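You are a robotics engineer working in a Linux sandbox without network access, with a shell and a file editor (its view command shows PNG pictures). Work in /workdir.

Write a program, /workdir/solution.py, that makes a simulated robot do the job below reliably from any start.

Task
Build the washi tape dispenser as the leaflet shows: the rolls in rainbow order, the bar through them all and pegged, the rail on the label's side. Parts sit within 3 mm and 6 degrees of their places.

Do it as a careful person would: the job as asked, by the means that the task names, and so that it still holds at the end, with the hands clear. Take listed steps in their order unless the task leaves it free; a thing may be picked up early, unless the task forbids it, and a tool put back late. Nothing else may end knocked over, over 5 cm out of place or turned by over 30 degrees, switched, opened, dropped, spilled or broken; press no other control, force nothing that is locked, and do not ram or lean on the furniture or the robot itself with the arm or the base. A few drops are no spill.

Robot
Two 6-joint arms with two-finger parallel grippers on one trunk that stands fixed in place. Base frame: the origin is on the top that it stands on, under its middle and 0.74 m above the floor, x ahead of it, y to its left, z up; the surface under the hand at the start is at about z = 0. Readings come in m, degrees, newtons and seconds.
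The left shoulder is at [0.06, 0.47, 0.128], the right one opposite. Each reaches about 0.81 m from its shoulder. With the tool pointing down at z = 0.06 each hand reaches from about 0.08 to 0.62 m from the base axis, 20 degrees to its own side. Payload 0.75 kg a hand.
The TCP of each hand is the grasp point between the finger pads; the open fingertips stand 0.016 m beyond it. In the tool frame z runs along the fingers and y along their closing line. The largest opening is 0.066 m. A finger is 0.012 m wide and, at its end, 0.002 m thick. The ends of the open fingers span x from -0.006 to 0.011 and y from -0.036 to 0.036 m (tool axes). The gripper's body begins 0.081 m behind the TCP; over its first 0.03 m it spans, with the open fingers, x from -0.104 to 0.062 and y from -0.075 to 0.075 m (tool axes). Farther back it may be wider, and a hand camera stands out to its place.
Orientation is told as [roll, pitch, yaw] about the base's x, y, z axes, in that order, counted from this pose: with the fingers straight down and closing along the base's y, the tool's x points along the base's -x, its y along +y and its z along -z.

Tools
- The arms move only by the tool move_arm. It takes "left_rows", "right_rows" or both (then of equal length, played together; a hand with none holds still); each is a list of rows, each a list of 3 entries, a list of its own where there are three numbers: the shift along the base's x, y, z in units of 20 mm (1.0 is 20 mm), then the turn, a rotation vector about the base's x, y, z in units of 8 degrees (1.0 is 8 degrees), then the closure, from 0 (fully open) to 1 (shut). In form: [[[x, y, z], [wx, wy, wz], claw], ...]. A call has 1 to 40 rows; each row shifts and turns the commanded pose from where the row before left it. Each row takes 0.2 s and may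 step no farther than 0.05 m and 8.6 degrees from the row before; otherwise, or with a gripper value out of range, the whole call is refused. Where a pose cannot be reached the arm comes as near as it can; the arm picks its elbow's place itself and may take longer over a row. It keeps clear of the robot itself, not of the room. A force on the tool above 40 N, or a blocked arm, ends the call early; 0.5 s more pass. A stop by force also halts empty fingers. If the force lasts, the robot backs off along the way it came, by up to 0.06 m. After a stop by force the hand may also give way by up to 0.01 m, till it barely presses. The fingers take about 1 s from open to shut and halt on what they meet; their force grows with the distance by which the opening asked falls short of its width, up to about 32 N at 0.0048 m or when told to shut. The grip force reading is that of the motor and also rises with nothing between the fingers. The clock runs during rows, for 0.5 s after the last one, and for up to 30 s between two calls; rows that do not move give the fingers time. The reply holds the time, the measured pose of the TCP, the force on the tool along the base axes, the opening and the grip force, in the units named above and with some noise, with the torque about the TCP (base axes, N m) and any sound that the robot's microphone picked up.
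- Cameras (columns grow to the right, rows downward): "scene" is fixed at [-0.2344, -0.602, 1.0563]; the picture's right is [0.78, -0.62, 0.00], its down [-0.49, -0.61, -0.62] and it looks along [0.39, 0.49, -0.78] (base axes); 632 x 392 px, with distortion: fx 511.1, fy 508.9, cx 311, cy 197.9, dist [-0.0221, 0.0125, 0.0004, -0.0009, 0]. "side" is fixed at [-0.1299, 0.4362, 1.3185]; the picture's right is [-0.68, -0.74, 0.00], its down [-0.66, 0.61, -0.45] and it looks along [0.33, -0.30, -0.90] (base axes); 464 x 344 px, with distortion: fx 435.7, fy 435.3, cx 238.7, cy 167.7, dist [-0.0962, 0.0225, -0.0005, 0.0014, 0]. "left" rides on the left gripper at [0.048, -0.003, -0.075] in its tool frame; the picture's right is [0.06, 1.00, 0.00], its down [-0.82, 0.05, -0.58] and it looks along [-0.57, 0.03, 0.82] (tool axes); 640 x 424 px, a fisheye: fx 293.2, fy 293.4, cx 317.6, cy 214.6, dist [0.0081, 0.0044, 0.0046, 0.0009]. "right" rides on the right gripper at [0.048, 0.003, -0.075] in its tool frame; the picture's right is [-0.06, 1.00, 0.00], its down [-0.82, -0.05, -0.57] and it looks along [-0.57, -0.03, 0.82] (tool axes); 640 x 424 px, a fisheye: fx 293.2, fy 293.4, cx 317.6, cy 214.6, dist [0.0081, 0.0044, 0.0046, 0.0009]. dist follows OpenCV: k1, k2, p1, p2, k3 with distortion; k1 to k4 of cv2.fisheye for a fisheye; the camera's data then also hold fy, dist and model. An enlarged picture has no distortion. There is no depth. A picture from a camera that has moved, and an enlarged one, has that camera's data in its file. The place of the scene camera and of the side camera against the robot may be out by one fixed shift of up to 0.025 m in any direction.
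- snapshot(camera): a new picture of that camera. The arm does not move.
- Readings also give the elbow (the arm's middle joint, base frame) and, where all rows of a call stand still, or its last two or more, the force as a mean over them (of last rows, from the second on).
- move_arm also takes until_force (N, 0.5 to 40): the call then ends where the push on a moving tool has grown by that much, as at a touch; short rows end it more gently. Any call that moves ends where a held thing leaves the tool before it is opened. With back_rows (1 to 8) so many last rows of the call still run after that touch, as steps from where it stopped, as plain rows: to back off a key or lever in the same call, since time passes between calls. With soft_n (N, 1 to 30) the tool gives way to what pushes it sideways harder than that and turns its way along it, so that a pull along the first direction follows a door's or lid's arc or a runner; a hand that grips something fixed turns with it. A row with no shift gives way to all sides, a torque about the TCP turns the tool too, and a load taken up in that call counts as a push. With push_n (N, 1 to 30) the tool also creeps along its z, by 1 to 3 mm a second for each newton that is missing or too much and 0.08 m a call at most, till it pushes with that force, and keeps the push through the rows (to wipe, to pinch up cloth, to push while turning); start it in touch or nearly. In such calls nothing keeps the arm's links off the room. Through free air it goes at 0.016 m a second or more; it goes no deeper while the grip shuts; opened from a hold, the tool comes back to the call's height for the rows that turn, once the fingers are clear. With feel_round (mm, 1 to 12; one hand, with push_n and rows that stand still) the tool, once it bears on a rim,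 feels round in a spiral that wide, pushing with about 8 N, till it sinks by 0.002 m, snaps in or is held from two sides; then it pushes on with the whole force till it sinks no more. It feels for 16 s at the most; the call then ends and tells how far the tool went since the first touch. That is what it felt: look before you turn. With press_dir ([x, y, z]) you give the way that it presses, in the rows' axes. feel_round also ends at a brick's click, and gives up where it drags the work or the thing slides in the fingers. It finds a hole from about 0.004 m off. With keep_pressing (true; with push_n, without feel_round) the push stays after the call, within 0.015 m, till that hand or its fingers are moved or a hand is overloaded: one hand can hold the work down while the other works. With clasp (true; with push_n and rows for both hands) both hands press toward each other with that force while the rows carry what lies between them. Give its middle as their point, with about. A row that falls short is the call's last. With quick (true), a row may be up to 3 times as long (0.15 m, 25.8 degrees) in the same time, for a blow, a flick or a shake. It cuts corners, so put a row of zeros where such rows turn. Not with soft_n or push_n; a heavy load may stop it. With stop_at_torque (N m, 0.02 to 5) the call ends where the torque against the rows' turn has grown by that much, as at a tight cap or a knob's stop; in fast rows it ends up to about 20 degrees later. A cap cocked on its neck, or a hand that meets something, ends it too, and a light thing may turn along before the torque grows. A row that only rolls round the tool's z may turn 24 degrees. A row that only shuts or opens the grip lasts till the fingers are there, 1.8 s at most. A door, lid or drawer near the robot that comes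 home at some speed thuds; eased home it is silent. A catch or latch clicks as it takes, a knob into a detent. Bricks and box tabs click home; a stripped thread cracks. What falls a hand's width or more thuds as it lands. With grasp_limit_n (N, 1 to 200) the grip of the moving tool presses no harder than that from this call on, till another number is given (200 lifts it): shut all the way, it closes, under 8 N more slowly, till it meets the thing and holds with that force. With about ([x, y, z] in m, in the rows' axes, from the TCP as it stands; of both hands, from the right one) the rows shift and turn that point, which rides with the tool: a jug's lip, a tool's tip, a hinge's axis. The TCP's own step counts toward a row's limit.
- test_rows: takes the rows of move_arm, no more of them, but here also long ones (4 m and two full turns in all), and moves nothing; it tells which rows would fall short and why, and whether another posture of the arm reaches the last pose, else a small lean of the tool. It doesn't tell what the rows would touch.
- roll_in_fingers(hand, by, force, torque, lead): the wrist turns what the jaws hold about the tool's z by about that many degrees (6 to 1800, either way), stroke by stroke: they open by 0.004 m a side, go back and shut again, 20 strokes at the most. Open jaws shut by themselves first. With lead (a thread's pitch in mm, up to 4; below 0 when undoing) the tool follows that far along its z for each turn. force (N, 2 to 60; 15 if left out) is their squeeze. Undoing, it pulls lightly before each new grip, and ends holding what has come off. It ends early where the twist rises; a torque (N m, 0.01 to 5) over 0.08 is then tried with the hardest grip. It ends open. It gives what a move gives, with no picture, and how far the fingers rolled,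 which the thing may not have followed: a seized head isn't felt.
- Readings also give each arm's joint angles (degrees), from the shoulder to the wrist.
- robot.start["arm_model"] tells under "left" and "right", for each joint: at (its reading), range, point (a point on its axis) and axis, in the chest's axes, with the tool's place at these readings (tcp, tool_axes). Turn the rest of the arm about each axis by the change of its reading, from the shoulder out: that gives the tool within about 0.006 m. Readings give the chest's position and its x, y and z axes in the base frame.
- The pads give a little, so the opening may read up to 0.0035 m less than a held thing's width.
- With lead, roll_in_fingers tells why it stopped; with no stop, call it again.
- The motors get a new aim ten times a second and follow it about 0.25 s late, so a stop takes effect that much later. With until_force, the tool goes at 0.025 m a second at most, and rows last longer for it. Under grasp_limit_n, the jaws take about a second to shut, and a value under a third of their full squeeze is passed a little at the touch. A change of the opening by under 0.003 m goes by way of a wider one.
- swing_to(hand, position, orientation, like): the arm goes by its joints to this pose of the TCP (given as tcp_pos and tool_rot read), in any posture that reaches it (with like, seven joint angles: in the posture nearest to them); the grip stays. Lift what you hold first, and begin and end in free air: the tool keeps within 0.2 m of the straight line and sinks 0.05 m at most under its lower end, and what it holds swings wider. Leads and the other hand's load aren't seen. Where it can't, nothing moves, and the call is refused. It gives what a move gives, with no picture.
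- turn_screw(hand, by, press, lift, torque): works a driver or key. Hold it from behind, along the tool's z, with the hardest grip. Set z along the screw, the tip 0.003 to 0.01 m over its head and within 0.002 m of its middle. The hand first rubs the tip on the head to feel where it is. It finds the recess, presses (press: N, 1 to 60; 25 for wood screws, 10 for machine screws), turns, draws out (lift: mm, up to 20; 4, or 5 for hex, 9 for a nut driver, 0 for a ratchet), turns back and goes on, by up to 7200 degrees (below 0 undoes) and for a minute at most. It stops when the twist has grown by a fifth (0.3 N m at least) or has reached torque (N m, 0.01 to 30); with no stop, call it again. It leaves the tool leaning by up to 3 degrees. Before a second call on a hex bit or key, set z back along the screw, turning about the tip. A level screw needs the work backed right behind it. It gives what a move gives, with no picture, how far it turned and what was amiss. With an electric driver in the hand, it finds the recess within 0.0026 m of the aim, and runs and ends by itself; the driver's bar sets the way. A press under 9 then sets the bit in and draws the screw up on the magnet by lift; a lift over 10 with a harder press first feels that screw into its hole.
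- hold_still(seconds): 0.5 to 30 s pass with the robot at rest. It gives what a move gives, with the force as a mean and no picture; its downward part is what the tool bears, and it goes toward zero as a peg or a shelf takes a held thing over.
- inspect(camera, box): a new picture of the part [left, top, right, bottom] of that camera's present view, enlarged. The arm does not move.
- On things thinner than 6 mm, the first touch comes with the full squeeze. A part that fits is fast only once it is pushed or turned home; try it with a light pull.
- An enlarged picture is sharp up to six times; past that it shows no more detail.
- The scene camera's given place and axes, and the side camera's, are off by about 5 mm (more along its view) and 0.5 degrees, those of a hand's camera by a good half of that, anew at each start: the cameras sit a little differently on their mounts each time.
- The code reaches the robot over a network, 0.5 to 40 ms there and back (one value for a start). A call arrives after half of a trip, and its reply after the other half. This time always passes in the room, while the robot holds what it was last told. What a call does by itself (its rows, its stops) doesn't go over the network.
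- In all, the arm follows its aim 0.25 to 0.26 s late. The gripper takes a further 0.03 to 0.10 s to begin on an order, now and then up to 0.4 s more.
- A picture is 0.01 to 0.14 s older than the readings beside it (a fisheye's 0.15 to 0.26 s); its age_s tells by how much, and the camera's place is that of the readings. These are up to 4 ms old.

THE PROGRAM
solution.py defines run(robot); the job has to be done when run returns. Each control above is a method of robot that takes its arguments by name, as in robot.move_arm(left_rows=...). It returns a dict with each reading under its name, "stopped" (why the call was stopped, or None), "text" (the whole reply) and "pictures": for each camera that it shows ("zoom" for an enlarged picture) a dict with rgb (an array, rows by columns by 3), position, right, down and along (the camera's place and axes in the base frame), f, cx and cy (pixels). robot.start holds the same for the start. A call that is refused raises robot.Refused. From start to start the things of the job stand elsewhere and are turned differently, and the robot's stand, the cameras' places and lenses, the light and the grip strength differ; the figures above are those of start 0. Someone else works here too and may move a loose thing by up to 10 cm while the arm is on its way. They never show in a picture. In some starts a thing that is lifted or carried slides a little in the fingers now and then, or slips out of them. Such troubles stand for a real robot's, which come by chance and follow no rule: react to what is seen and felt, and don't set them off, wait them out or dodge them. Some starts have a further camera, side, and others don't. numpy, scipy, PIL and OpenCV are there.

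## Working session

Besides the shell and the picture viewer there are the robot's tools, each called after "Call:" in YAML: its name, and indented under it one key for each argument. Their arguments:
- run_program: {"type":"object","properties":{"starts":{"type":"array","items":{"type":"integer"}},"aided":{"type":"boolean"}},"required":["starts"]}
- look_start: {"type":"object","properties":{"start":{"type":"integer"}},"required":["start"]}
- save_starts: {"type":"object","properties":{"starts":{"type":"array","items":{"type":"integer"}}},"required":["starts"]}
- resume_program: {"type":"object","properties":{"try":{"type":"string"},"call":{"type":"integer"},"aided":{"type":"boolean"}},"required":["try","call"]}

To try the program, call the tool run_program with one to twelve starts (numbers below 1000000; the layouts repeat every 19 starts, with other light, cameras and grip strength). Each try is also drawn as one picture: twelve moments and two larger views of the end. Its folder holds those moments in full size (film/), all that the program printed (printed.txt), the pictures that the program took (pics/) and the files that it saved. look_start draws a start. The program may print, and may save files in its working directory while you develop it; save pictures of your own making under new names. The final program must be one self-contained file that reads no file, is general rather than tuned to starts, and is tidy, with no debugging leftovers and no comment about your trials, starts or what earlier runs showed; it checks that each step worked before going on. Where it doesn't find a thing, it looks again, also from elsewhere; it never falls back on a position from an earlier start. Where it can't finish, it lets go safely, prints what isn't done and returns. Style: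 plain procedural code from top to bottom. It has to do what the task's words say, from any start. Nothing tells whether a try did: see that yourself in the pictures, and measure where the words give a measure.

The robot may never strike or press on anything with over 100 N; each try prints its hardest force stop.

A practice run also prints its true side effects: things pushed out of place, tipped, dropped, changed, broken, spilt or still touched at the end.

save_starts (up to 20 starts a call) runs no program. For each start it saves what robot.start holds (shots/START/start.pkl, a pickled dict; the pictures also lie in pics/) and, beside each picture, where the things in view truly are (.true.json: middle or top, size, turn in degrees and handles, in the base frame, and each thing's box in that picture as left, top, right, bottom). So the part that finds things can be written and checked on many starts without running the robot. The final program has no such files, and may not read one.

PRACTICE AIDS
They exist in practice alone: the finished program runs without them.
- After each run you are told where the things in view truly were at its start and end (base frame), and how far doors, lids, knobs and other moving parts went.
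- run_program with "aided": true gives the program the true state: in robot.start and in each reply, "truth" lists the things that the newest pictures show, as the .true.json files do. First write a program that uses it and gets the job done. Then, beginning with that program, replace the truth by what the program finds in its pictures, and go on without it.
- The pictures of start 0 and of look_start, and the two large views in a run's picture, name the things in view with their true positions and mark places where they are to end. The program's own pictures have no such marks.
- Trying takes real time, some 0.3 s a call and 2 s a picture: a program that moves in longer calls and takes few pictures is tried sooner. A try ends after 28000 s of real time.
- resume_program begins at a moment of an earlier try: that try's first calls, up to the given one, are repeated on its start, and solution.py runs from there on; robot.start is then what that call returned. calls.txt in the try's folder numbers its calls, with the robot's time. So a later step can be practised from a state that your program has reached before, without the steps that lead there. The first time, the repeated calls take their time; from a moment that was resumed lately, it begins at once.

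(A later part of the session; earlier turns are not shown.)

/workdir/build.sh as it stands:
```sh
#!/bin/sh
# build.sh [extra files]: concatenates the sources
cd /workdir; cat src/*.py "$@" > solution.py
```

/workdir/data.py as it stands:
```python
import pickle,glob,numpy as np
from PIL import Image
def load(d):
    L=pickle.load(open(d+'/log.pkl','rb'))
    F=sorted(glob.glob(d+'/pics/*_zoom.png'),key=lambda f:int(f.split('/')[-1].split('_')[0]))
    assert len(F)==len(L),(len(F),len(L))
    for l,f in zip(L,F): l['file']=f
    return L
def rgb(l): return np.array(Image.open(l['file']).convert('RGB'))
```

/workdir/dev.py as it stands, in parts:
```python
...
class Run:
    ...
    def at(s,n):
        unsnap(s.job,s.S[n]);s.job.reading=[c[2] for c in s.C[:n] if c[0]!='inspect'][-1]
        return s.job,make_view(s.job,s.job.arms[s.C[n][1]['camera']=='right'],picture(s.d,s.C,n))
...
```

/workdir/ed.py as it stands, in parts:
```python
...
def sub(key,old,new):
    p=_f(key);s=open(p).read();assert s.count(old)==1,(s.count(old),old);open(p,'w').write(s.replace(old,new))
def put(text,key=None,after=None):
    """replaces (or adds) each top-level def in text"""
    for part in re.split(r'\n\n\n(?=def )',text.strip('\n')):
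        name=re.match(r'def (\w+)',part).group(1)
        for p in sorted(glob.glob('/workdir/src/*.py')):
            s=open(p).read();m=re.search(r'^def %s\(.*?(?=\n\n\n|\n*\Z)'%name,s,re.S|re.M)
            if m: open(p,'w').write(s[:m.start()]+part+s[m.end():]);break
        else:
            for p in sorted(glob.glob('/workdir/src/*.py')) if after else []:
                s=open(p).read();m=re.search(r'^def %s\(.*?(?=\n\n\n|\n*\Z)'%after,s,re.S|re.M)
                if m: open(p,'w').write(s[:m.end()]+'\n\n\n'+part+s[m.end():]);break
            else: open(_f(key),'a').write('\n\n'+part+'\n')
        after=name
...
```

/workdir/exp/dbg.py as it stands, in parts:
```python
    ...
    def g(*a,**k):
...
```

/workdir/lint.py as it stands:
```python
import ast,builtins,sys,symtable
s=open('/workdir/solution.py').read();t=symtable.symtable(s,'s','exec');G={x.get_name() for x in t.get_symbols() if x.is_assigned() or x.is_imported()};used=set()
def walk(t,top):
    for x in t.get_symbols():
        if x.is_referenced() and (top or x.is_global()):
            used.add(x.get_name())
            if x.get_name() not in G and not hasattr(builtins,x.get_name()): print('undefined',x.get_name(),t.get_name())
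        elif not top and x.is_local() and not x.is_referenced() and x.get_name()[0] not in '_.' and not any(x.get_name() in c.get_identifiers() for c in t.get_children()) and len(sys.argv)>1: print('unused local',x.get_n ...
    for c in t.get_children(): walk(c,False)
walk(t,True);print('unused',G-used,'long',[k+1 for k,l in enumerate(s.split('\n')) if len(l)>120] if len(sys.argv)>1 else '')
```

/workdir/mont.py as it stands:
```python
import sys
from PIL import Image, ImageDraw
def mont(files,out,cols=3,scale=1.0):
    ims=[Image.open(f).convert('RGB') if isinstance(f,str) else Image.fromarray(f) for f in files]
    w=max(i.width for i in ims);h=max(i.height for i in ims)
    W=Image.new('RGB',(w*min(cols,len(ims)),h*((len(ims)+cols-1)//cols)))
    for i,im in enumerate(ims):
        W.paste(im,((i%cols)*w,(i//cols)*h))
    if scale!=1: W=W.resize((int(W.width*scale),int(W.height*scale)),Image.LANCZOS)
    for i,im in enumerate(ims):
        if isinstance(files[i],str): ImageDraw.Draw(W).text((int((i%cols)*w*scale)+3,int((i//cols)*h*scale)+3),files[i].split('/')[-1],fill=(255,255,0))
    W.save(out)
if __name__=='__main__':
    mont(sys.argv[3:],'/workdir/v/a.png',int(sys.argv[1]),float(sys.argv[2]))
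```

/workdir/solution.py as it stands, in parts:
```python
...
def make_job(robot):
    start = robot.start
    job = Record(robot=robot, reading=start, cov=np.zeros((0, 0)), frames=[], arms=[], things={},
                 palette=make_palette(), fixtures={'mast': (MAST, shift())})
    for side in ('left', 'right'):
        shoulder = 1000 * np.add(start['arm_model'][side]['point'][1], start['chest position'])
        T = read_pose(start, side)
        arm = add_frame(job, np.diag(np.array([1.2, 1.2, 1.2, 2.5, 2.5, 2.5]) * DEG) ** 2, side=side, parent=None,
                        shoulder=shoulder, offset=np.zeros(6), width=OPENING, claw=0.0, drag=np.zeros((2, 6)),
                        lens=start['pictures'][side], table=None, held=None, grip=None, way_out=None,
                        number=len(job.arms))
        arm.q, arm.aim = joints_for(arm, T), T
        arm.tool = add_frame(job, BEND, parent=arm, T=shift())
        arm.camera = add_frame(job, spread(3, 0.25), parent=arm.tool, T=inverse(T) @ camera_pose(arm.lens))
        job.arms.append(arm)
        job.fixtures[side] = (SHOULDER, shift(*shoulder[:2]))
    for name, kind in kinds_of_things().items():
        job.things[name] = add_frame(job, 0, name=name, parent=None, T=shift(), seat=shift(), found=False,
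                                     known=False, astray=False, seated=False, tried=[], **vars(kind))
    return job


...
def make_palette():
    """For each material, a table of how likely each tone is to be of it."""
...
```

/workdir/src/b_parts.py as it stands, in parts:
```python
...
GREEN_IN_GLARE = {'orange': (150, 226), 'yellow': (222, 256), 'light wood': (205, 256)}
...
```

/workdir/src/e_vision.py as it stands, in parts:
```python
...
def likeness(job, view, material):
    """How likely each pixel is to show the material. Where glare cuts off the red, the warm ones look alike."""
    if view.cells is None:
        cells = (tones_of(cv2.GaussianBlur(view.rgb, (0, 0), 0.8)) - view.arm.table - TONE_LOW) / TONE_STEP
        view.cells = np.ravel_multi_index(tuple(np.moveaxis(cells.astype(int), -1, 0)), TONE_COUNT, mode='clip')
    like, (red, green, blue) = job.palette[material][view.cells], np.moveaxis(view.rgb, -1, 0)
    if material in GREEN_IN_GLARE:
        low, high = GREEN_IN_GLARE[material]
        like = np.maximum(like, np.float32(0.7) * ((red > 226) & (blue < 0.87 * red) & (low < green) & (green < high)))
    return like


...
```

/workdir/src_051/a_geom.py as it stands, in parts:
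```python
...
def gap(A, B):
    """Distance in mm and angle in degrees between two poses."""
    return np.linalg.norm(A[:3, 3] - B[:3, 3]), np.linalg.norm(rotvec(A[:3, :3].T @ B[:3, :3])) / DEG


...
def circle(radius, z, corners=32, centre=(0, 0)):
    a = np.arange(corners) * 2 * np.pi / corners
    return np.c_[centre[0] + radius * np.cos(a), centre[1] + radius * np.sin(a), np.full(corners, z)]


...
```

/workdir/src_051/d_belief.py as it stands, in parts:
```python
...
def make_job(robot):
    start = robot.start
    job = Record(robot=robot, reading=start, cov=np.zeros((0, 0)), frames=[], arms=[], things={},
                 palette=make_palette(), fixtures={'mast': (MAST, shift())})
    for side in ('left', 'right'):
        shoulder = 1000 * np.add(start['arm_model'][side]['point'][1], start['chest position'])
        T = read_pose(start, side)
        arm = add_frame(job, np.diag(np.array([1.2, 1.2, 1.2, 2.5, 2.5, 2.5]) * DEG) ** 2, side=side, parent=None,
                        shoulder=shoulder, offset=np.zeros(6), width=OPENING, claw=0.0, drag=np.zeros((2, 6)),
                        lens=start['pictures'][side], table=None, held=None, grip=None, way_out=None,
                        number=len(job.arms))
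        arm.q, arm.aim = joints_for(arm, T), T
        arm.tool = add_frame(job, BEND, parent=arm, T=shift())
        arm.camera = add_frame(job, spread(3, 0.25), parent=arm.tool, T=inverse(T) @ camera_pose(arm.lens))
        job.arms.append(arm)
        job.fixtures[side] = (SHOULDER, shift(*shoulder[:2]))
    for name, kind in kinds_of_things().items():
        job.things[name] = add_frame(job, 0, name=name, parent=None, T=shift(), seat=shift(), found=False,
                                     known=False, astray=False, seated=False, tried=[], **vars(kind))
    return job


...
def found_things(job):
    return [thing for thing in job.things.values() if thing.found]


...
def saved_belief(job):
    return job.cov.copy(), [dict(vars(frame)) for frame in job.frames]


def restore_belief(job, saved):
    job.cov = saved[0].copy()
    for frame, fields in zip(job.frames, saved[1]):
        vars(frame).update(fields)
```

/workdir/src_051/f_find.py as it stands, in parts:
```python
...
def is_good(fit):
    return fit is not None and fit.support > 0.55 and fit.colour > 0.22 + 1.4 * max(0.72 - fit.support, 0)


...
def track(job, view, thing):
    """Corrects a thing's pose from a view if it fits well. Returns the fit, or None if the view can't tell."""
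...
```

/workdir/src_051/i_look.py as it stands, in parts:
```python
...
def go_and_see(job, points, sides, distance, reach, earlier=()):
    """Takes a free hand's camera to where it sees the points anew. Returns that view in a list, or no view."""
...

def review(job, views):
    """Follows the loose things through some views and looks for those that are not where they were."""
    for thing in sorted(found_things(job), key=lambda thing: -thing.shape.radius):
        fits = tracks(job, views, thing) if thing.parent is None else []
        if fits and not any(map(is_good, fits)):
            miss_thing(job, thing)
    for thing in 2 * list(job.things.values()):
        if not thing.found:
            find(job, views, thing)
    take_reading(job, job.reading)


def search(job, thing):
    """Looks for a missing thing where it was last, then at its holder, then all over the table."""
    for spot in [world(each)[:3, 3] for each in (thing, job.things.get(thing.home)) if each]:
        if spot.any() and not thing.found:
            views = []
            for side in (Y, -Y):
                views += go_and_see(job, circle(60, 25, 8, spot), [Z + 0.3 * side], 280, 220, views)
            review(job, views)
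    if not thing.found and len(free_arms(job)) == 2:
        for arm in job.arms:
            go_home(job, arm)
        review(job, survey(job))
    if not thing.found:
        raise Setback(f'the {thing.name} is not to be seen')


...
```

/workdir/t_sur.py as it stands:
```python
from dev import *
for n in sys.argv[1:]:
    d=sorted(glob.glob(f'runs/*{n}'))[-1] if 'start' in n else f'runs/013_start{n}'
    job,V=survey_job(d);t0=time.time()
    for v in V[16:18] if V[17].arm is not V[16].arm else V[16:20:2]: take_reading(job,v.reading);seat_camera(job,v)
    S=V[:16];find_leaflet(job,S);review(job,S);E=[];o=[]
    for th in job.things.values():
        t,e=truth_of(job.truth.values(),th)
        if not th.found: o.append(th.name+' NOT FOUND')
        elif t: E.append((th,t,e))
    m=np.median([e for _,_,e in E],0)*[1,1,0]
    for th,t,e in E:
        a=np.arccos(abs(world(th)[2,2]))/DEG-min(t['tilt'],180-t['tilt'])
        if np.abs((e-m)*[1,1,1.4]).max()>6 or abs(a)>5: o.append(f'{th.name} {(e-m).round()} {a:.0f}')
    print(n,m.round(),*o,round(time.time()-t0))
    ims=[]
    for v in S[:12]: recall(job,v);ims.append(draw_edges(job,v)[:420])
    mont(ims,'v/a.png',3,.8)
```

```bash
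cd /workdir && python3 - <<'E'
from ed import *
import re,glob
f=[x for x in glob.glob('src/*.py') if 'def search' in open(x).read()][0][4]
sub(f,'''then all over the table."""''','''then all over the table;
    each time from other sides."""''')
sub(f,"""                views += go_and_see(job, circle(60, 25, 8, spot), [Z + 0.3 * side], 280, 220, views)
""","""                views += go_and_see(job, circle(60, 25, 8, spot), [Z + 0.3 * side], 280, 220, views + thing.sought)
""")
sub(f,"""            review(job, views)
    if not thing.found and len""","""            review(job, views)
            thing.sought = [] if thing.found else thing.sought[-6:] + views
    if not thing.found and len""")
sub('d',"seated=False, tried=[], **vars(kind))","seated=False, tried=[], sought=[], **vars(kind))")
E
python3 ed.py search; cat > t8.py <<'E'
from dev import *
import dev
G=dict(GREEN_IN_GLARE)
for d in sys.argv[1:]:
    R=Run(d);ch=[];N=0
    for n in sorted(R.S)[20:]:
        job,v=R.at(n);a=v.rgb
        if ((a[...,0]>226)&(a[...,2]<.87*a[...,0])).sum()<800: continue
        for th in found_things(job):
            F=[]
            for mode in (0,1):
                dev.GREEN_IN_GLARE=G if mode else {};b=saved_belief(job);F.append(track(job,v,th));restore_belief(job,b)
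                if F[0] is None: break
            if F[0] is None: continue
            N+=1;g=[bool(is_good(f)) for f in F]
            if g[0]!=g[1]: ch.append(f'{n} {th.name} {g}')
            elif g[0] and gap(F[0].T,F[1].T)[0]>0.3: ch.append(f'{n} {th.name} d{gap(F[0].T,F[1].T)[0]:.1f} s{F[0].support:.2f}>{F[1].support:.2f}')
    print(d,N,ch,flush=True)
E
(timeout 280 ./py t8.py 044_start304 031_start87 > o0.txt 2>&1 & timeout 280 ./py t8.py 031_start77 031_start107 > o1.txt 2>&1; wait); cat o0.txt o1.txt; ./py t_sur.py 052_start361
```

```text
def search(job, thing):
    """Looks for a missing thing where it was last, then at its holder, then all over the table;
    each time from other sides."""
    for spot in [world(each)[:3, 3] for each in (thing, job.things.get(thing.home)) if each]:
        if spot.any() and not thing.found:
            views = []
            for side in (Y, -Y):
                views += go_and_see(job, circle(60, 25, 8, spot), [Z + 0.3 * side], 280, 220, views + thing.sought)
            review(job, views)
            thing.sought = [] if thing.found else thing.sought[-6:] + views
    if not thing.found and len(free_arms(job)) == 2:
        for arm in job.arms:
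            go_home(job, arm)
        review(job, survey(job))
    if not thing.found:
        raise Setback(f'the {thing.name} is not to be seen')

044_start304 909 ['422 orange roll d0.7 s0.88>0.82', '606 orange roll d0.5 s0.89>0.81']
031_start87 383 ['393 orange roll d2.1 s0.72>0.69', '398 orange roll d1.1 s0.91>0.71', '558 second cheek d1.4 s0.81>0.88']
031_start77 435 []
031_start107 969 ['172 orange roll d3.9 s0.78>0.71', '172 second cheek d0.6 s0.78>0.86', '474 first cheek d1.0 s0.80>0.88', '485 orange roll d2.0 s0.89>0.88']
052_start361 [-2.  4.  0.] violet roll [-0.  0.  0.] -7 34
```

```bash
cd /workdir && python3 - <<'E'
from ed import *
import glob
f=[x for x in glob.glob('src/*.py') if 'def search' in open(x).read()][0][4]
sub(f,'''    each time from other sides."""
''','''    each time from other sides."""
    job.faded.add(thing.material)
''')
sub('e','''the warm ones look alike."""''','''the warm ones look alike:
    such pixels count for light wood, and for another material once a thing of it has been missed."""''')
sub('e',"    if material in GREEN_IN_GLARE:","    if material in job.faded and material in GREEN_IN_GLARE:")
sub('d',"palette=make_palette(), fixtures","palette=make_palette(), faded={'light wood'}, fixtures")
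E
./build.sh && ./py lint.py a | tail -1; awk 'length>120' solution.py; cp -r src src_053; cat > chk.py <<'E'
import numpy as np,sys
def chk(D):
  for s,t in D.items():
    A=np.array([r.split() for r in t.split(';')],float);b=A[0];a=np.radians(b[3]);R=np.array([[np.cos(a),-np.sin(a)],[np.sin(a),np.cos(a)]])
    P=np.c_[(A[1:,:2]-b[:2])@R,A[1:,2]];sg=np.sign(P[:,0])
    W=[(19.15*(k-2.5),0,33) for k in range(6)]+[(66.2*sg[6],0,37),(79.1*sg[7],0,41),(66.2*sg[8],0,37),(79.1*sg[9],0,41),(0,0,38),(0,-22.6,63)]
    e=np.linalg.norm(P-W,axis=1);ang=np.abs((A[1:,3]-b[3]+45)%90-45);ang[[7,9]]=0
    print(s,'max mm %.1f (part %d)  max deg %.0f'%(e.max(),e.argmax(),ang.max()),(P-W)[[7,9,10],:2].round(1).tolist())
E
cat > c51.py <<'E'
from chk import chk
chk({363:"139 13 15 105;150 -33 33 15;147 -14 33 -165;142 4 33 -165;137 23 33 15;132 42 33 -166;127 60 33 -165;155 -51 37 105;158 -63 41 0;122 77 37 105;120 90 41 0;139 13 38 -76;160 20 63 -75",
364:"194 -83 15 -153;237 -60 33 -63;219 -68 33 -63;203 -77 33 -63;187 -88 33 117;170 -97 33 117;152 -104 33 -63;136 -113 37 -153;263 -45 41 0;253 -52 37 -153;125 -120 41 0;194 -82 38 28;184 -62 63 -153",
365:"326 -216 15 -165;372 -205 33 105;353 -208 33 105;335 -215 33 105;317 -220 33 105;298 -225 33 105;279 -228 33 -75;390 -199 37 -165;249 -239 41 0;263 -234 37 -165;403 -197 41 0;326 -218 38 -165;320 -196 63 -165",
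366:"216 25 15 -152;259 47 33 118;241 37 33 118;224 29 33 118;208 19 33 118;190 12 33 -62;173 3 33 -62;157 -6 37 -152;146 -11 41 0;274 56 37 -152;285 62 41 0;215 25 38 -153;206 44 63 28",
372:"419 -256 15 -70;404 -211 33 20;410 -229 33 20;417 -247 33 -160;422 -265 33 -160;430 -283 33 -160;435 -301 33 -160;397 -194 37 -70;393 -182 41 0;442 -318 37 -70;448 -329 41 0;420 -256 38 -70;399 -263 63 110",
373:"226 -84 15 17;180 -97 33 -73;199 -91 33 -73;216 -86 33 -73;236 -81 33 106;254 -75 33 -74;273 -71 33 107;289 -65 37 17;302 -60 41 0;163 -103 37 17;151 -107 41 0;227 -83 38 -163;233 -106 63 17",
374:"198 2 15 157;242 -17 33 67;224 -10 33 67;207 -1 33 -113;188 5 33 67;172 14 33 -113;154 21 33 -113;259 -24 37 157;270 -29 41 0;138 28 37 157;125 34 41 0;197 3 38 157;207 23 63 157",
375:"393 -174 15 85;390 -222 33 175;391 -203 33 175;391 -184 33 -5;393 -164 33 176;395 -145 33 176;396 -126 33 176;399 -108 37 85;386 -254 41 0;387 -239 37 85;398 -96 41 0;393 -175 38 -95;416 -176 63 -95",
376:"351 -223 15 -110;368 -179 33 160;360 -196 33 160;354 -214 33 159;348 -233 33 160;340 -250 33 160;333 -267 33 -20;374 -162 37 -111;324 -299 41 0;328 -285 37 -110;379 -150 41 0;351 -224 38 70;331 -215 63 70",
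378:"187 -88 15 -158;231 -69 33 -67;214 -76 33 -68;197 -85 33 112;179 -91 33 -67;161 -98 33 -67;143 -107 33 112;126 -113 37 -157;115 -118 41 0;248 -63 37 -158;261 -59 41 0;188 -88 38 22;178 -68 63 22",
379:"324 -134 15 -91;325 -85 33 179;325 -104 33 -1;323 -124 33 180;323 -144 33 179;322 -163 33 -1;322 -182 33 179;323 -200 37 -91;325 -55 41 0;325 -67 37 -91;322 -213 41 0;324 -134 38 -91;302 -133 63 -91"})
E
./py c51.py
```

```text
unused {'run', 'FINGERTIP'} long []
363 max mm 1.6 (part 9)  max deg 1 [[0.8, 1.3], [0.2, -1.6], [0.0, 0.0]]
364 max mm 2.6 (part 7)  max deg 1 [[0.4, -2.5], [-0.8, 1.6], [-0.5, -0.9]]
365 max mm 2.6 (part 7)  max deg 0 [[1.2, 2.3], [-0.2, 1.6], [0.5, 1.9]]
366 max mm 1.6 (part 3)  max deg 1 [[-0.4, -1.1], [0.8, -0.3], [0.9, -0.5]]
372 max mm 2.4 (part 9)  max deg 0 [[0.7, 0.9], [-0.6, 2.3], [0.3, 0.9]]
373 max mm 1.6 (part 5)  max deg 1 [[0.6, 0.7], [0.7, -0.1], [1.2, 0.7]]
374 max mm 1.4 (part 10)  max deg 0 [[0.7, 0.4], [0.6, -0.9], [1.3, -0.5]]
375 max mm 2.1 (part 9)  max deg 1 [[-1.2, 0.0], [-1.0, 1.8], [-1.0, -0.1]]
376 max mm 1.9 (part 5)  max deg 1 [[1.6, 0.6], [0.9, 1.3], [0.9, 0.3]]
378 max mm 1.4 (part 7)  max deg 1 [[-1.1, 0.8], [-0.4, 0.8], [-0.9, 0.4]]
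379 max mm 1.5 (part 4)  max deg 1 [[0.1, -0.4], [-0.1, -0.6], [0.0, 0.0]]
```

Call:
run_program:
  starts: [361,380,381,383,385,386,387,388,389,390,395,396]

```text
start 361: the program ran to its end; ended at 1248 s after 881 calls; force stops 0; side effects: none; picture: runs/053_start361/film.png
truly, at the start (base frame, m): dispenser base middle [0.404, -0.126, 0.015], turned 51.0 degrees; dotted tape roll middle [0.163, 0.112, 0.029], turned 154.0 degrees; dotted tape roll middle [0.228, 0.248, 0.029], turned 154.0 degrees; dotted tape roll middle [0.119, 0.022, 0.029], turned 154.0 degrees; dotted tape roll middle [0.184, 0.157, 0.029], turned 154.0 degrees; dotted tape roll middle [0.141, 0.067, 0.029], turned 154.0 degrees; dotted tape roll middle [0.206, 0.203, 0.029], turned 154.0 degrees; end cheek middle [0.386, 0.324, 0.035], turned -87.0 degrees; lock peg middle [0.612, 0.285, 0.006], turned -123.0 degrees; end cheek middle [0.389, 0.269, 0.035], turned -87.0 degrees; lock peg middle [0.4, 0.477, 0.006], turned -46.0 degrees; spindle bar middle [0.128, -0.146, 0.018], turned -94.0 degrees; notched rail middle [0.179, -0.149, 0.016], turned -94.0 degrees; parts holder middle [0.39, 0.249, 0.011], turned -87.0 degrees; roll holder middle [0.173, 0.135, 0.007], turned -116.0 degrees; bar rest middle [0.153, -0.148, 0.007], turned -94.0 degrees
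truly, at the end (base frame, m): dispenser base middle [0.391, -0.11, 0.015], turned 64.0 degrees; dotted tape roll middle [0.369, -0.153, 0.033], turned -26.0 degrees; dotted tape roll middle [0.378, -0.135, 0.033], turned 154.0 degrees; dotted tape roll middle [0.388, -0.119, 0.033], turned 154.0 degrees; dotted tape roll middle [0.396, -0.102, 0.033], turned 154.0 degrees; dotted tape roll middle [0.405, -0.085, 0.033], turned 153.0 degrees; dotted tape roll middle [0.412, -0.066, 0.033], turned -26.0 degrees; end cheek middle [0.363, -0.17, 0.037], turned 64.0 degrees; lock peg middle [0.358, -0.184, 0.041], turned -100.0 degrees; end cheek middle [0.42, -0.051, 0.037], turned 64.0 degrees; lock peg middle [0.425, -0.039, 0.041], turned -85.0 degrees; spindle bar middle [0.392, -0.111, 0.038], turned -115.0 degrees; notched rail middle [0.412, -0.12, 0.063], turned -115.0 degrees; parts holder middle [0.39, 0.25, 0.011], turned -87.0 degrees; bar rest middle [0.153, -0.148, 0.007], turned -94.0 degrees; roll holder middle [0.173, 0.135, 0.007], turned -116.0 degrees
The dispenser is built.

start 380: the program ran to its end; ended at 1257 s after 897 calls; force stops 0; side effects: none; picture: runs/053_start380/film.png
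truly, at the start (base frame, m): dispenser base middle [0.404, -0.126, 0.015], turned 51.0 degrees; dotted tape roll middle [0.163, 0.112, 0.029], turned 154.0 degrees; dotted tape roll middle [0.228, 0.247, 0.029], turned 154.0 degrees; dotted tape roll middle [0.119, 0.022, 0.029], turned 154.0 degrees; dotted tape roll middle [0.185, 0.157, 0.029], turned 154.0 degrees; dotted tape roll middle [0.141, 0.067, 0.029], turned 154.0 degrees; dotted tape roll middle [0.206, 0.202, 0.029], turned 154.0 degrees; end cheek middle [0.386, 0.324, 0.035], turned -87.0 degrees; lock peg middle [0.612, 0.285, 0.006], turned -123.0 degrees; end cheek middle [0.389, 0.269, 0.035], turned -87.0 degrees; lock peg middle [0.4, 0.477, 0.006], turned -46.0 degrees; spindle bar middle [0.127, -0.146, 0.018], turned -94.0 degrees; notched rail middle [0.179, -0.149, 0.016], turned -94.0 degrees; parts holder middle [0.39, 0.249, 0.011], turned -87.0 degrees; bar rest middle [0.153, -0.148, 0.007], turned -94.0 degrees; roll holder middle [0.173, 0.135, 0.007], turned -116.0 degrees
truly, at the end (base frame, m): dispenser base middle [0.405, -0.088, 0.015], turned 62.0 degrees; dotted tape roll middle [0.382, -0.13, 0.033], turned -28.0 degrees; dotted tape roll middle [0.392, -0.113, 0.033], turned -28.0 degrees; dotted tape roll middle [0.399, -0.096, 0.033], turned 152.0 degrees; dotted tape roll middle [0.408, -0.079, 0.033], turned 152.0 degrees; dotted tape roll middle [0.417, -0.062, 0.033], turned 152.0 degrees; dotted tape roll middle [0.427, -0.045, 0.033], turned 152.0 degrees; end cheek middle [0.374, -0.146, 0.037], turned 62.0 degrees; lock peg middle [0.369, -0.157, 0.041], turned -105.0 degrees; end cheek middle [0.436, -0.029, 0.037], turned 62.0 degrees; lock peg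 middle [0.441, -0.017, 0.041], turned -18.0 degrees; spindle bar middle [0.405, -0.087, 0.038], turned -118.0 degrees; notched rail middle [0.424, -0.098, 0.063], turned -118.0 degrees; parts holder middle [0.39, 0.249, 0.011], turned -87.0 degrees; bar rest middle [0.154, -0.148, 0.007], turned -94.0 degrees; roll holder middle [0.174, 0.135, 0.007], turned -116.0 degrees
the base is not where it was
The dispenser is built.

start 381: the program ran to its end; ended at 1167 s after 828 calls; force stops 0; side effects: none; picture: runs/053_start381/film.png
truly, at the start (base frame, m): dispenser base middle [0.303, -0.011, 0.015], turned 89.0 degrees; dotted tape roll middle [0.139, 0.17, 0.029], turned -170.0 degrees; dotted tape roll middle [0.112, 0.318, 0.029], turned -170.0 degrees; dotted tape roll middle [0.156, 0.072, 0.029], turned -170.0 degrees; dotted tape roll middle [0.13, 0.219, 0.029], turned -170.0 degrees; dotted tape roll middle [0.148, 0.121, 0.029], turned -170.0 degrees; dotted tape roll middle [0.121, 0.268, 0.029], turned -170.0 degrees; end cheek middle [0.451, 0.187, 0.035], turned -86.0 degrees; lock peg middle [0.378, -0.046, 0.006], turned 62.0 degrees; end cheek middle [0.454, 0.132, 0.035], turned -86.0 degrees; lock peg middle [0.354, -0.09, 0.006], turned 158.0 degrees; spindle bar middle [0.157, -0.192, 0.018], turned -105.0 degrees; notched rail middle [0.208, -0.205, 0.016], turned -105.0 degrees; parts holder middle [0.456, 0.112, 0.011], turned -86.0 degrees; bar rest middle [0.183, -0.199, 0.007], turned -105.0 degrees; roll holder middle [0.133, 0.194, 0.007], turned -80.0 degrees
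truly, at the end (base frame, m): dispenser base middle [0.304, -0.011, 0.015], turned 89.0 degrees; dotted tape roll middle [0.304, -0.059, 0.033], turned 179.0 degrees; dotted tape roll middle [0.302, -0.04, 0.033], turned -1.0 degrees; dotted tape roll middle [0.303, -0.021, 0.033], turned -1.0 degrees; dotted tape roll middle [0.305, -0.002, 0.033], turned -1.0 degrees; dotted tape roll middle [0.305, 0.018, 0.033], turned 179.0 degrees; dotted tape roll middle [0.304, 0.036, 0.033], turned -1.0 degrees; end cheek middle [0.305, 0.055, 0.037], turned 89.0 degrees; lock peg middle [0.304, -0.09, 0.041], turned 102.0 degrees; end cheek middle [0.303, -0.077, 0.037], turned 89.0 degrees; lock peg middle [0.305, 0.068, 0.041], turned 105.0 degrees; spindle bar middle [0.304, -0.01, 0.038], turned -91.0 degrees; notched rail middle [0.327, -0.012, 0.063], turned -91.0 degrees; bar rest middle [0.183, -0.199, 0.007], turned -105.0 degrees; roll holder middle [0.134, 0.195, 0.007], turned -80.0 degrees
The dispenser is built.

start 383: the program ran to its end; ended at 1124 s after 842 calls; force stops 0; side effects: none; picture: runs/053_start383/film.png
truly, at the start (base frame, m): dispenser base middle [0.195, -0.084, 0.015], turned -152.0 degrees; dotted tape roll middle [0.245, 0.141, 0.029], turned 176.0 degrees; dotted tape roll middle [0.256, 0.291, 0.029], turned 176.0 degrees; dotted tape roll middle [0.237, 0.041, 0.029], turned 176.0 degrees; dotted tape roll middle [0.248, 0.191, 0.029], turned 176.0 degrees; dotted tape roll middle [0.241, 0.091, 0.029], turned 176.0 degrees; dotted tape roll middle [0.252, 0.241, 0.029], turned 176.0 degrees; end cheek middle [0.388, 0.256, 0.035], turned -84.0 degrees; lock peg middle [0.464, -0.025, 0.006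], turned -118.0 degrees; end cheek middle [0.394, 0.201, 0.035], turned -84.0 degrees; lock peg middle [0.376, -0.11, 0.006], turned -7.0 degrees; spindle bar middle [0.344, -0.365, 0.018], turned -70.0 degrees; notched rail middle [0.393, -0.348, 0.016], turned -70.0 degrees; parts holder middle [0.396, 0.181, 0.011], turned -84.0 degrees; roll holder middle [0.245, 0.166, 0.007], turned -94.0 degrees; leaflet middle [0.638, -0.06, 0.133], turned -83.0 degrees
truly, at the end (base frame, m): dispenser base middle [0.194, -0.084, 0.015], turned -152.0 degrees; dotted tape roll middle [0.238, -0.062, 0.033], turned 118.0 degrees; dotted tape roll middle [0.221, -0.071, 0.033], turned 118.0 degrees; dotted tape roll middle [0.202, -0.079, 0.033], turned -62.0 degrees; dotted tape roll middle [0.186, -0.088, 0.033], turned -62.0 degrees; dotted tape roll middle [0.169, -0.098, 0.033], turned 118.0 degrees; dotted tape roll middle [0.153, -0.107, 0.033], turned 118.0 degrees; end cheek middle [0.137, -0.115, 0.037], turned -152.0 degrees; lock peg middle [0.264, -0.046, 0.041], turned -130.0 degrees; end cheek middle [0.253, -0.053, 0.037], turned -152.0 degrees; lock peg middle [0.125, -0.121, 0.041], turned 14.0 degrees; spindle bar middle [0.195, -0.083, 0.038], turned -152.0 degrees; notched rail middle [0.185, -0.064, 0.063], turned 28.0 degrees; bar rest middle [0.368, -0.357, 0.007], turned -71.0 degrees; roll holder middle [0.247, 0.166, 0.007], turned -94.0 degrees; parts holder middle [0.396, 0.182, 0.011], turned -84.0 degrees
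stopped in row 7 (right hand): the held thing left the tool
the left hand does not see the rail as it was offered
the left hand does not see the rail as it was offered
The dispenser is built.

start 385: the program ran to its end; ended at 962 s after 730 calls; force stops 0; side effects: none; picture: runs/053_start385/film.png
truly, at the start (base frame, m): dispenser base middle [0.226, 0.024, 0.015], turned -160.0 degrees; dotted tape roll middle [0.189, 0.239, 0.029], turned -179.0 degrees; dotted tape roll middle [0.185, 0.388, 0.029], turned -179.0 degrees; dotted tape roll middle [0.191, 0.139, 0.029], turned -179.0 degrees; dotted tape roll middle [0.188, 0.289, 0.029], turned -179.0 degrees; dotted tape roll middle [0.19, 0.189, 0.029], turned -179.0 degrees; dotted tape roll middle [0.186, 0.339, 0.029], turned -179.0 degrees; end cheek middle [0.391, 0.241, 0.035], turned -81.0 degrees; lock peg middle [0.344, -0.065, 0.006], turned -73.0 degrees; end cheek middle [0.4, 0.187, 0.035], turned -81.0 degrees; lock peg middle [0.287, 0.423, 0.006], turned 41.0 degrees; spindle bar middle [0.106, -0.198, 0.018], turned -116.0 degrees; notched rail middle [0.153, -0.221, 0.016], turned -116.0 degrees; roll holder middle [0.187, 0.264, 0.007], turned -89.0 degrees; parts holder middle [0.403, 0.167, 0.011], turned -81.0 degrees; bar rest middle [0.13, -0.209, 0.007], turned -116.0 degrees
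truly, at the end (base frame, m): dispenser base middle [0.216, 0.028, 0.015], turned -151.0 degrees; dotted tape roll middle [0.259, 0.051, 0.033], turned 119.0 degrees; dotted tape roll middle [0.242, 0.042, 0.033], turned 119.0 degrees; dotted tape roll middle [0.225, 0.034, 0.033], turned 119.0 degrees; dotted tape roll middle [0.208, 0.022, 0.033], turned 119.0 degrees; dotted tape roll middle [0.191, 0.015, 0.033], turned -61.0 degrees; dotted tape roll middle [0.175, 0.005, 0.033], turned -61.0 degrees; end cheek middle [0.159, -0.005, 0.037], turned -151.0 degrees; lock peg middle [0.284, 0.065, 0.041], turned 42.0 degrees; end cheek middle [0.274, 0.06, 0.037], turned -151.0 degrees; lock peg middle [0.146, -0.011, 0.041], turned -139.0 degrees; spindle bar middle [0.215, 0.027, 0.038], turned -151.0 degrees; notched rail middle [0.206, 0.047, 0.063], turned -151.0 degrees; roll holder middle [0.19, 0.264, 0.007], turned -88.0 degrees; bar rest middle [0.129, -0.209, 0.007], turned -116.0 degrees; parts holder middle [0.403, 0.169, 0.011], turned -81.0 degrees
The dispenser is built.

start 386: the program ran to its end; ended at 1208 s after 867 calls; force stops 0; side effects: none; picture: runs/053_start386/film.png
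truly, at the start (base frame, m): dispenser base middle [0.434, -0.052, 0.015], turned -93.0 degrees; dotted tape roll middle [0.234, 0.216, 0.029], turned 176.0 degrees; dotted tape roll middle [0.243, 0.366, 0.029], turned 176.0 degrees; dotted tape roll middle [0.227, 0.116, 0.029], turned 176.0 degrees; dotted tape roll middle [0.237, 0.266, 0.029], turned 176.0 degrees; dotted tape roll middle [0.23, 0.166, 0.029], turned 176.0 degrees; dotted tape roll middle [0.24, 0.316, 0.029], turned 176.0 degrees; end cheek middle [0.399, 0.25, 0.035], turned -83.0 degrees; lock peg middle [0.255, -0.133, 0.006], turned 40.0 degrees; end cheek middle [0.405, 0.195, 0.035], turned -83.0 degrees; lock peg middle [0.161, 0.193, 0.006], turned -39.0 degrees; spindle bar middle [0.226, -0.318, 0.018], turned -114.0 degrees; notched rail middle [0.273, -0.339, 0.016], turned -114.0 degrees; bar rest middle [0.249, -0.329, 0.007], turned -114.0 degrees; roll holder middle [0.234, 0.241, 0.007], turned -94.0 degrees; parts holder middle [0.408, 0.175, 0.011], turned -83.0 degrees
truly, at the end (base frame, m): dispenser base middle [0.434, -0.051, 0.015], turned -92.0 degrees; dotted tape roll middle [0.436, -0.003, 0.033], turned 178.0 degrees; dotted tape roll middle [0.436, -0.023, 0.033], turned -2.0 degrees; dotted tape roll middle [0.434, -0.041, 0.033], turned -2.0 degrees; dotted tape roll middle [0.433, -0.061, 0.033], turned -2.0 degrees; dotted tape roll middle [0.434, -0.08, 0.033], turned 0.0 degrees; dotted tape roll middle [0.432, -0.099, 0.033], turned -2.0 degrees; end cheek middle [0.433, -0.118, 0.037], turned -92.0 degrees; lock peg middle [0.433, -0.131, 0.041], turned 100.0 degrees; end cheek middle [0.437, 0.014, 0.037], turned -92.0 degrees; lock peg middle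 [0.439, 0.027, 0.041], turned -95.0 degrees; spindle bar middle [0.435, -0.052, 0.038], turned 88.0 degrees; notched rail middle [0.413, -0.052, 0.063], turned 88.0 degrees; bar rest middle [0.249, -0.329, 0.007], turned -114.0 degrees; roll holder middle [0.236, 0.241, 0.007], turned -94.0 degrees; parts holder middle [0.407, 0.176, 0.011], turned -83.0 degrees
The dispenser is built.

start 387: the program ran to its end; ended at 1164 s after 835 calls; force stops 0; side effects: none; picture: runs/053_start387/film.png
truly, at the start (base frame, m): dispenser base middle [0.377, -0.155, 0.015], turned -82.0 degrees; dotted tape roll middle [0.255, 0.253, 0.029], turned 179.0 degrees; dotted tape roll middle [0.257, 0.403, 0.029], turned 179.0 degrees; dotted tape roll middle [0.253, 0.153, 0.029], turned 179.0 degrees; dotted tape roll middle [0.255, 0.303, 0.029], turned 179.0 degrees; dotted tape roll middle [0.254, 0.203, 0.029], turned 179.0 degrees; dotted tape roll middle [0.256, 0.353, 0.029], turned 179.0 degrees; end cheek middle [0.406, 0.283, 0.035], turned -108.0 degrees; lock peg middle [0.169, 0.224, 0.006], turned -116.0 degrees; end cheek middle [0.389, 0.23, 0.035], turned -108.0 degrees; lock peg middle [0.387, 0.419, 0.006], turned -48.0 degrees; spindle bar middle [0.14, -0.249, 0.018], turned -63.0 degrees; notched rail middle [0.187, -0.225, 0.016], turned -63.0 degrees; parts holder middle [0.383, 0.211, 0.011], turned -108.0 degrees; roll holder middle [0.254, 0.278, 0.007], turned -91.0 degrees; leaflet middle [0.6, -0.013, 0.133], turned -79.0 degrees
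truly, at the end (base frame, m): dispenser base middle [0.378, -0.155, 0.015], turned -82.0 degrees; dotted tape roll middle [0.372, -0.108, 0.033], turned -172.0 degrees; dotted tape roll middle [0.375, -0.127, 0.033], turned -172.0 degrees; dotted tape roll middle [0.377, -0.146, 0.033], turned 8.0 degrees; dotted tape roll middle [0.379, -0.165, 0.033], turned 8.0 degrees; dotted tape roll middle [0.381, -0.184, 0.033], turned -172.0 degrees; dotted tape roll middle [0.384, -0.203, 0.033], turned -171.0 degrees; end cheek middle [0.369, -0.089, 0.037], turned -82.0 degrees; lock peg middle [0.391, -0.234, 0.041], turned -71.0 degrees; end cheek middle [0.387, -0.22, 0.037], turned -82.0 degrees; lock peg middle [0.367, -0.078, 0.041], turned -72.0 degrees; spindle bar middle [0.379, -0.156, 0.038], turned -82.0 degrees; notched rail middle [0.356, -0.157, 0.063], turned -82.0 degrees; roll holder middle [0.256, 0.278, 0.007], turned -91.0 degrees; bar rest middle [0.163, -0.237, 0.007], turned -63.0 degrees; parts holder middle [0.383, 0.211, 0.011], turned -108.0 degrees
The dispenser is built.

start 388: the program ran to its end; ended at 1212 s after 870 calls; force stops 0; side effects: none; picture: runs/053_start388/film.png
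truly, at the start (base frame, m): dispenser base middle [0.144, -0.093, 0.015], turned -179.0 degrees; dotted tape roll middle [0.113, 0.1, 0.029], turned 171.0 degrees; dotted tape roll middle [0.138, 0.248, 0.029], turned 171.0 degrees; dotted tape roll middle [0.097, 0.002, 0.029], turned 171.0 degrees; dotted tape roll middle [0.121, 0.15, 0.029], turned 171.0 degrees; dotted tape roll middle [0.105, 0.051, 0.029], turned 171.0 degrees; dotted tape roll middle [0.129, 0.199, 0.029], turned 171.0 degrees; end cheek middle [0.418, 0.162, 0.035], turned -101.0 degrees; lock peg middle [0.288, 0.416, 0.006], turned -88.0 degrees; end cheek middle [0.408, 0.108, 0.035], turned -101.0 degrees; lock peg middle [0.199, 0.273, 0.006], turned 47.0 degrees; spindle bar middle [0.297, -0.152, 0.018], turned -118.0 degrees; notched rail middle [0.343, -0.176, 0.016], turned -118.0 degrees; bar rest middle [0.32, -0.164, 0.007], turned -118.0 degrees; parts holder middle [0.404, 0.088, 0.011], turned -101.0 degrees; roll holder middle [0.116, 0.125, 0.007], turned -99.0 degrees
truly, at the end (base frame, m): dispenser base middle [0.154, -0.108, 0.015], turned -177.0 degrees; dotted tape roll middle [0.203, -0.106, 0.033], turned 93.0 degrees; dotted tape roll middle [0.183, -0.106, 0.033], turned 93.0 degrees; dotted tape roll middle [0.164, -0.108, 0.033], turned -87.0 degrees; dotted tape roll middle [0.144, -0.108, 0.033], turned 93.0 degrees; dotted tape roll middle [0.126, -0.11, 0.033], turned -85.0 degrees; dotted tape roll middle [0.106, -0.111, 0.033], turned 93.0 degrees; end cheek middle [0.088, -0.11, 0.037], turned -177.0 degrees; lock peg middle [0.233, -0.103, 0.041], turned 17.0 degrees; end cheek middle [0.22, -0.104, 0.037], turned -177.0 degrees; lock peg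 middle [0.074, -0.112, 0.041], turned -167.0 degrees; spindle bar middle [0.154, -0.107, 0.038], turned 3.0 degrees; notched rail middle [0.153, -0.084, 0.063], turned -177.0 degrees; bar rest middle [0.32, -0.164, 0.007], turned -118.0 degrees; roll holder middle [0.117, 0.125, 0.007], turned -99.0 degrees
the violet roll has shifted too far in the fingers
The dispenser is built.

start 389: the program ran to its end; ended at 1135 s after 825 calls; force stops 0; side effects: none; picture: runs/053_start389/film.png
truly, at the start (base frame, m): dispenser base middle [0.433, -0.29, 0.015], turned -106.0 degrees; dotted tape roll middle [0.246, 0.065, 0.029], turned 179.0 degrees; dotted tape roll middle [0.249, 0.215, 0.029], turned 179.0 degrees; dotted tape roll middle [0.244, -0.035, 0.029], turned 179.0 degrees; dotted tape roll middle [0.247, 0.115, 0.029], turned 179.0 degrees; dotted tape roll middle [0.245, 0.015, 0.029], turned 179.0 degrees; dotted tape roll middle [0.248, 0.165, 0.029], turned 179.0 degrees; end cheek middle [0.356, 0.177, 0.035], turned -95.0 degrees; lock peg middle [0.113, 0.003, 0.006], turned 98.0 degrees; end cheek middle [0.351, 0.122, 0.035], turned -95.0 degrees; lock peg middle [0.318, -0.237, 0.006], turned -156.0 degrees; spindle bar middle [0.172, -0.261, 0.018], turned -115.0 degrees; notched rail middle [0.218, -0.283, 0.016], turned -115.0 degrees; parts holder middle [0.35, 0.102, 0.011], turned -95.0 degrees; roll holder middle [0.245, 0.09, 0.007], turned -91.0 degrees; bar rest middle [0.195, -0.272, 0.007], turned -115.0 degrees
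truly, at the end (base frame, m): dispenser base middle [0.436, -0.286, 0.015], turned -105.0 degrees; dotted tape roll middle [0.448, -0.239, 0.033], turned 164.0 degrees; dotted tape roll middle [0.443, -0.258, 0.033], turned 165.0 degrees; dotted tape roll middle [0.438, -0.277, 0.033], turned -15.0 degrees; dotted tape roll middle [0.434, -0.296, 0.033], turned 165.0 degrees; dotted tape roll middle [0.428, -0.314, 0.033], turned -15.0 degrees; dotted tape roll middle [0.423, -0.333, 0.033], turned -15.0 degrees; end cheek middle [0.42, -0.35, 0.037], turned -105.0 degrees; lock peg middle [0.417, -0.362, 0.041], turned 90.0 degrees; end cheek middle [0.453, -0.223, 0.037], turned -105.0 degrees; lock peg middle [0.455, -0.209, 0.041], turned -177.0 degrees; spindle bar middle [0.437, -0.285, 0.038], turned -104.0 degrees; notched rail middle [0.414, -0.28, 0.063], turned -105.0 degrees; bar rest middle [0.195, -0.272, 0.007], turned -115.0 degrees; parts holder middle [0.35, 0.103, 0.011], turned -95.0 degrees; roll holder middle [0.246, 0.09, 0.007], turned -91.0 degrees
The dispenser is built.

start 390: the program ran to its end; ended at 1024 s after 769 calls; force stops 0; side effects: none; picture: runs/053_start390/film.png
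truly, at the start (base frame, m): dispenser base middle [0.126, -0.153, 0.015], turned 109.0 degrees; dotted tape roll middle [0.218, 0.157, 0.029], turned 170.0 degrees; dotted tape roll middle [0.245, 0.305, 0.029], turned 170.0 degrees; dotted tape roll middle [0.201, 0.058, 0.029], turned 170.0 degrees; dotted tape roll middle [0.227, 0.206, 0.029], turned 170.0 degrees; dotted tape roll middle [0.21, 0.108, 0.029], turned 170.0 degrees; dotted tape roll middle [0.236, 0.255, 0.029], turned 170.0 degrees; end cheek middle [0.405, 0.253, 0.035], turned -90.0 degrees; lock peg middle [0.389, -0.052, 0.006], turned -142.0 degrees; end cheek middle [0.404, 0.198, 0.035], turned -90.0 degrees; lock peg middle [0.515, 0.178, 0.006], turned 173.0 degrees; spindle bar middle [0.261, -0.282, 0.018], turned -122.0 degrees; notched rail middle [0.305, -0.309, 0.016], turned -122.0 degrees; leaflet middle [0.539, -0.211, 0.133], turned -98.0 degrees; parts holder middle [0.404, 0.178, 0.011], turned -90.0 degrees; bar rest middle [0.283, -0.295, 0.007], turned -122.0 degrees
truly, at the end (base frame, m): dispenser base middle [0.126, -0.153, 0.015], turned 109.0 degrees; dotted tape roll middle [0.141, -0.198, 0.033], turned 19.0 degrees; dotted tape roll middle [0.135, -0.18, 0.033], turned 19.0 degrees; dotted tape roll middle [0.129, -0.163, 0.033], turned 19.0 degrees; dotted tape roll middle [0.124, -0.144, 0.033], turned -161.0 degrees; dotted tape roll middle [0.118, -0.126, 0.033], turned -161.0 degrees; dotted tape roll middle [0.111, -0.108, 0.033], turned -161.0 degrees; end cheek middle [0.104, -0.091, 0.037], turned 109.0 degrees; lock peg middle [0.154, -0.227, 0.041], turned 118.0 degrees; end cheek middle [0.148, -0.215, 0.037], turned 109.0 degrees; lock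 peg middle [0.099, -0.08, 0.041], turned 120.0 degrees; spindle bar middle [0.127, -0.153, 0.038], turned 110.0 degrees; notched rail middle [0.148, -0.145, 0.063], turned 110.0 degrees; bar rest middle [0.283, -0.295, 0.007], turned -122.0 degrees; roll holder middle [0.223, 0.182, 0.007], turned -100.0 degrees; parts holder middle [0.404, 0.178, 0.011], turned -90.0 degrees
The dispenser is built.

start 395: the program ran to its end; ended at 1254 s after 941 calls; force stops 0; side effects: none; picture: runs/053_start395/film.png
truly, at the start (base frame, m): dispenser base middle [0.341, -0.254, 0.015], turned -119.0 degrees; dotted tape roll middle [0.241, 0.1, 0.029], turned -172.0 degrees; dotted tape roll middle [0.221, 0.249, 0.029], turned -172.0 degrees; dotted tape roll middle [0.254, 0.001, 0.029], turned -172.0 degrees; dotted tape roll middle [0.234, 0.15, 0.029], turned -172.0 degrees; dotted tape roll middle [0.248, 0.05, 0.029], turned -172.0 degrees; dotted tape roll middle [0.227, 0.199, 0.029], turned -172.0 degrees; end cheek middle [0.411, 0.182, 0.035], turned -76.0 degrees; lock peg middle [0.113, 0.1, 0.006], turned 112.0 degrees; end cheek middle [0.424, 0.128, 0.035], turned -76.0 degrees; lock peg middle [0.346, 0.219, 0.006], turned -4.0 degrees; spindle bar middle [0.057, -0.286, 0.018], turned -114.0 degrees; notched rail middle [0.105, -0.307, 0.016], turned -114.0 degrees; leaflet middle [0.587, -0.24, 0.133], turned -91.0 degrees; parts holder middle [0.429, 0.109, 0.011], turned -76.0 degrees; roll holder middle [0.236, 0.125, 0.007], turned -82.0 degrees
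truly, at the end (base frame, m): dispenser base middle [0.355, -0.222, 0.015], turned -111.0 degrees; dotted tape roll middle [0.373, -0.178, 0.033], turned 159.0 degrees; dotted tape roll middle [0.364, -0.195, 0.033], turned 160.0 degrees; dotted tape roll middle [0.357, -0.213, 0.033], turned 159.0 degrees; dotted tape roll middle [0.35, -0.231, 0.033], turned 159.0 degrees; dotted tape roll middle [0.344, -0.248, 0.033], turned 159.0 degrees; dotted tape roll middle [0.339, -0.268, 0.033], turned 159.0 degrees; end cheek middle [0.378, -0.16, 0.037], turned -111.0 degrees; lock peg middle [0.327, -0.295, 0.041], turned -99.0 degrees; end cheek middle [0.332, -0.285, 0.037], turned -111.0 degrees; lock peg middle [0.381, -0.147, 0.041], turned 81.0 degrees; spindle bar middle [0.355, -0.222, 0.038], turned 70.0 degrees; notched rail middle [0.333, -0.214, 0.063], turned 70.0 degrees; bar rest middle [0.081, -0.296, 0.007], turned -114.0 degrees; roll holder middle [0.238, 0.125, 0.007], turned -82.0 degrees; leaflet middle [0.587, -0.24, 0.133], turned -91.0 degrees
the base is not where it was
The dispenser is built.

start 396: the program ran to its end; ended at 1259 s after 907 calls; force stops 0; side effects: none; picture: runs/053_start396/film.png
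truly, at the start (base frame, m): dispenser base middle [0.176, 0.01, 0.015], turned 50.0 degrees; dotted tape roll middle [0.235, 0.252, 0.029], turned 28.0 degrees; dotted tape roll middle [0.203, 0.338, 0.03], turned -152.0 degrees; dotted tape roll middle [0.279, 0.159, 0.029], turned 24.0 degrees; dotted tape roll middle [0.222, 0.276, 0.022], turned 97.0 degrees; dotted tape roll middle [0.268, 0.186, 0.022], turned 79.0 degrees; dotted tape roll middle [0.205, 0.312, 0.027], turned 74.0 degrees; end cheek middle [0.408, 0.251, 0.035], turned -120.0 degrees; lock peg middle [0.244, -0.115, 0.014], turned 37.0 degrees; end cheek middle [0.38, 0.204, 0.035], turned -120.0 degrees; lock peg middle [0.3, -0.094, 0.014], turned -8.0 degrees; spindle bar middle [0.088, -0.19, 0.018], turned -119.0 degrees; notched rail middle [0.134, -0.215, 0.016], turned -119.0 degrees; parts holder middle [0.371, 0.186, 0.011], turned -120.0 degrees; bar rest middle [0.111, -0.203, 0.007], turned -119.0 degrees; leaflet middle [0.596, -0.092, 0.133], turned -86.0 degrees
truly, at the end (base frame, m): dispenser base middle [0.176, 0.01, 0.015], turned 50.0 degrees; dotted tape roll middle [0.146, -0.027, 0.033], turned 140.0 degrees; dotted tape roll middle [0.158, -0.013, 0.033], turned -40.0 degrees; dotted tape roll middle [0.169, 0.003, 0.033], turned 140.0 degrees; dotted tape roll middle [0.183, 0.017, 0.033], turned -40.0 degrees; dotted tape roll middle [0.194, 0.033, 0.033], turned 140.0 degrees; dotted tape roll middle [0.207, 0.047, 0.033], turned 140.0 degrees; end cheek middle [0.133, -0.04, 0.037], turned 50.0 degrees; lock peg middle [0.227, 0.071, 0.041], turned 7.0 degrees; end cheek middle [0.218, 0.061, 0.037], turned 50.0 degrees; lock peg middle [0.125, -0.051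, 0.041], turned -50.0 degrees; spindle bar middle [0.176, 0.011, 0.038], turned -130.0 degrees; notched rail middle [0.193, -0.004, 0.063], turned -130.0 degrees; roll holder middle [0.223, 0.277, 0.007], turned -65.0 degrees; parts holder middle [0.372, 0.186, 0.011], turned -120.0 degrees; bar rest middle [0.111, -0.203, 0.007], turned -119.0 degrees
the first peg is not where it was
The dispenser is built.
```

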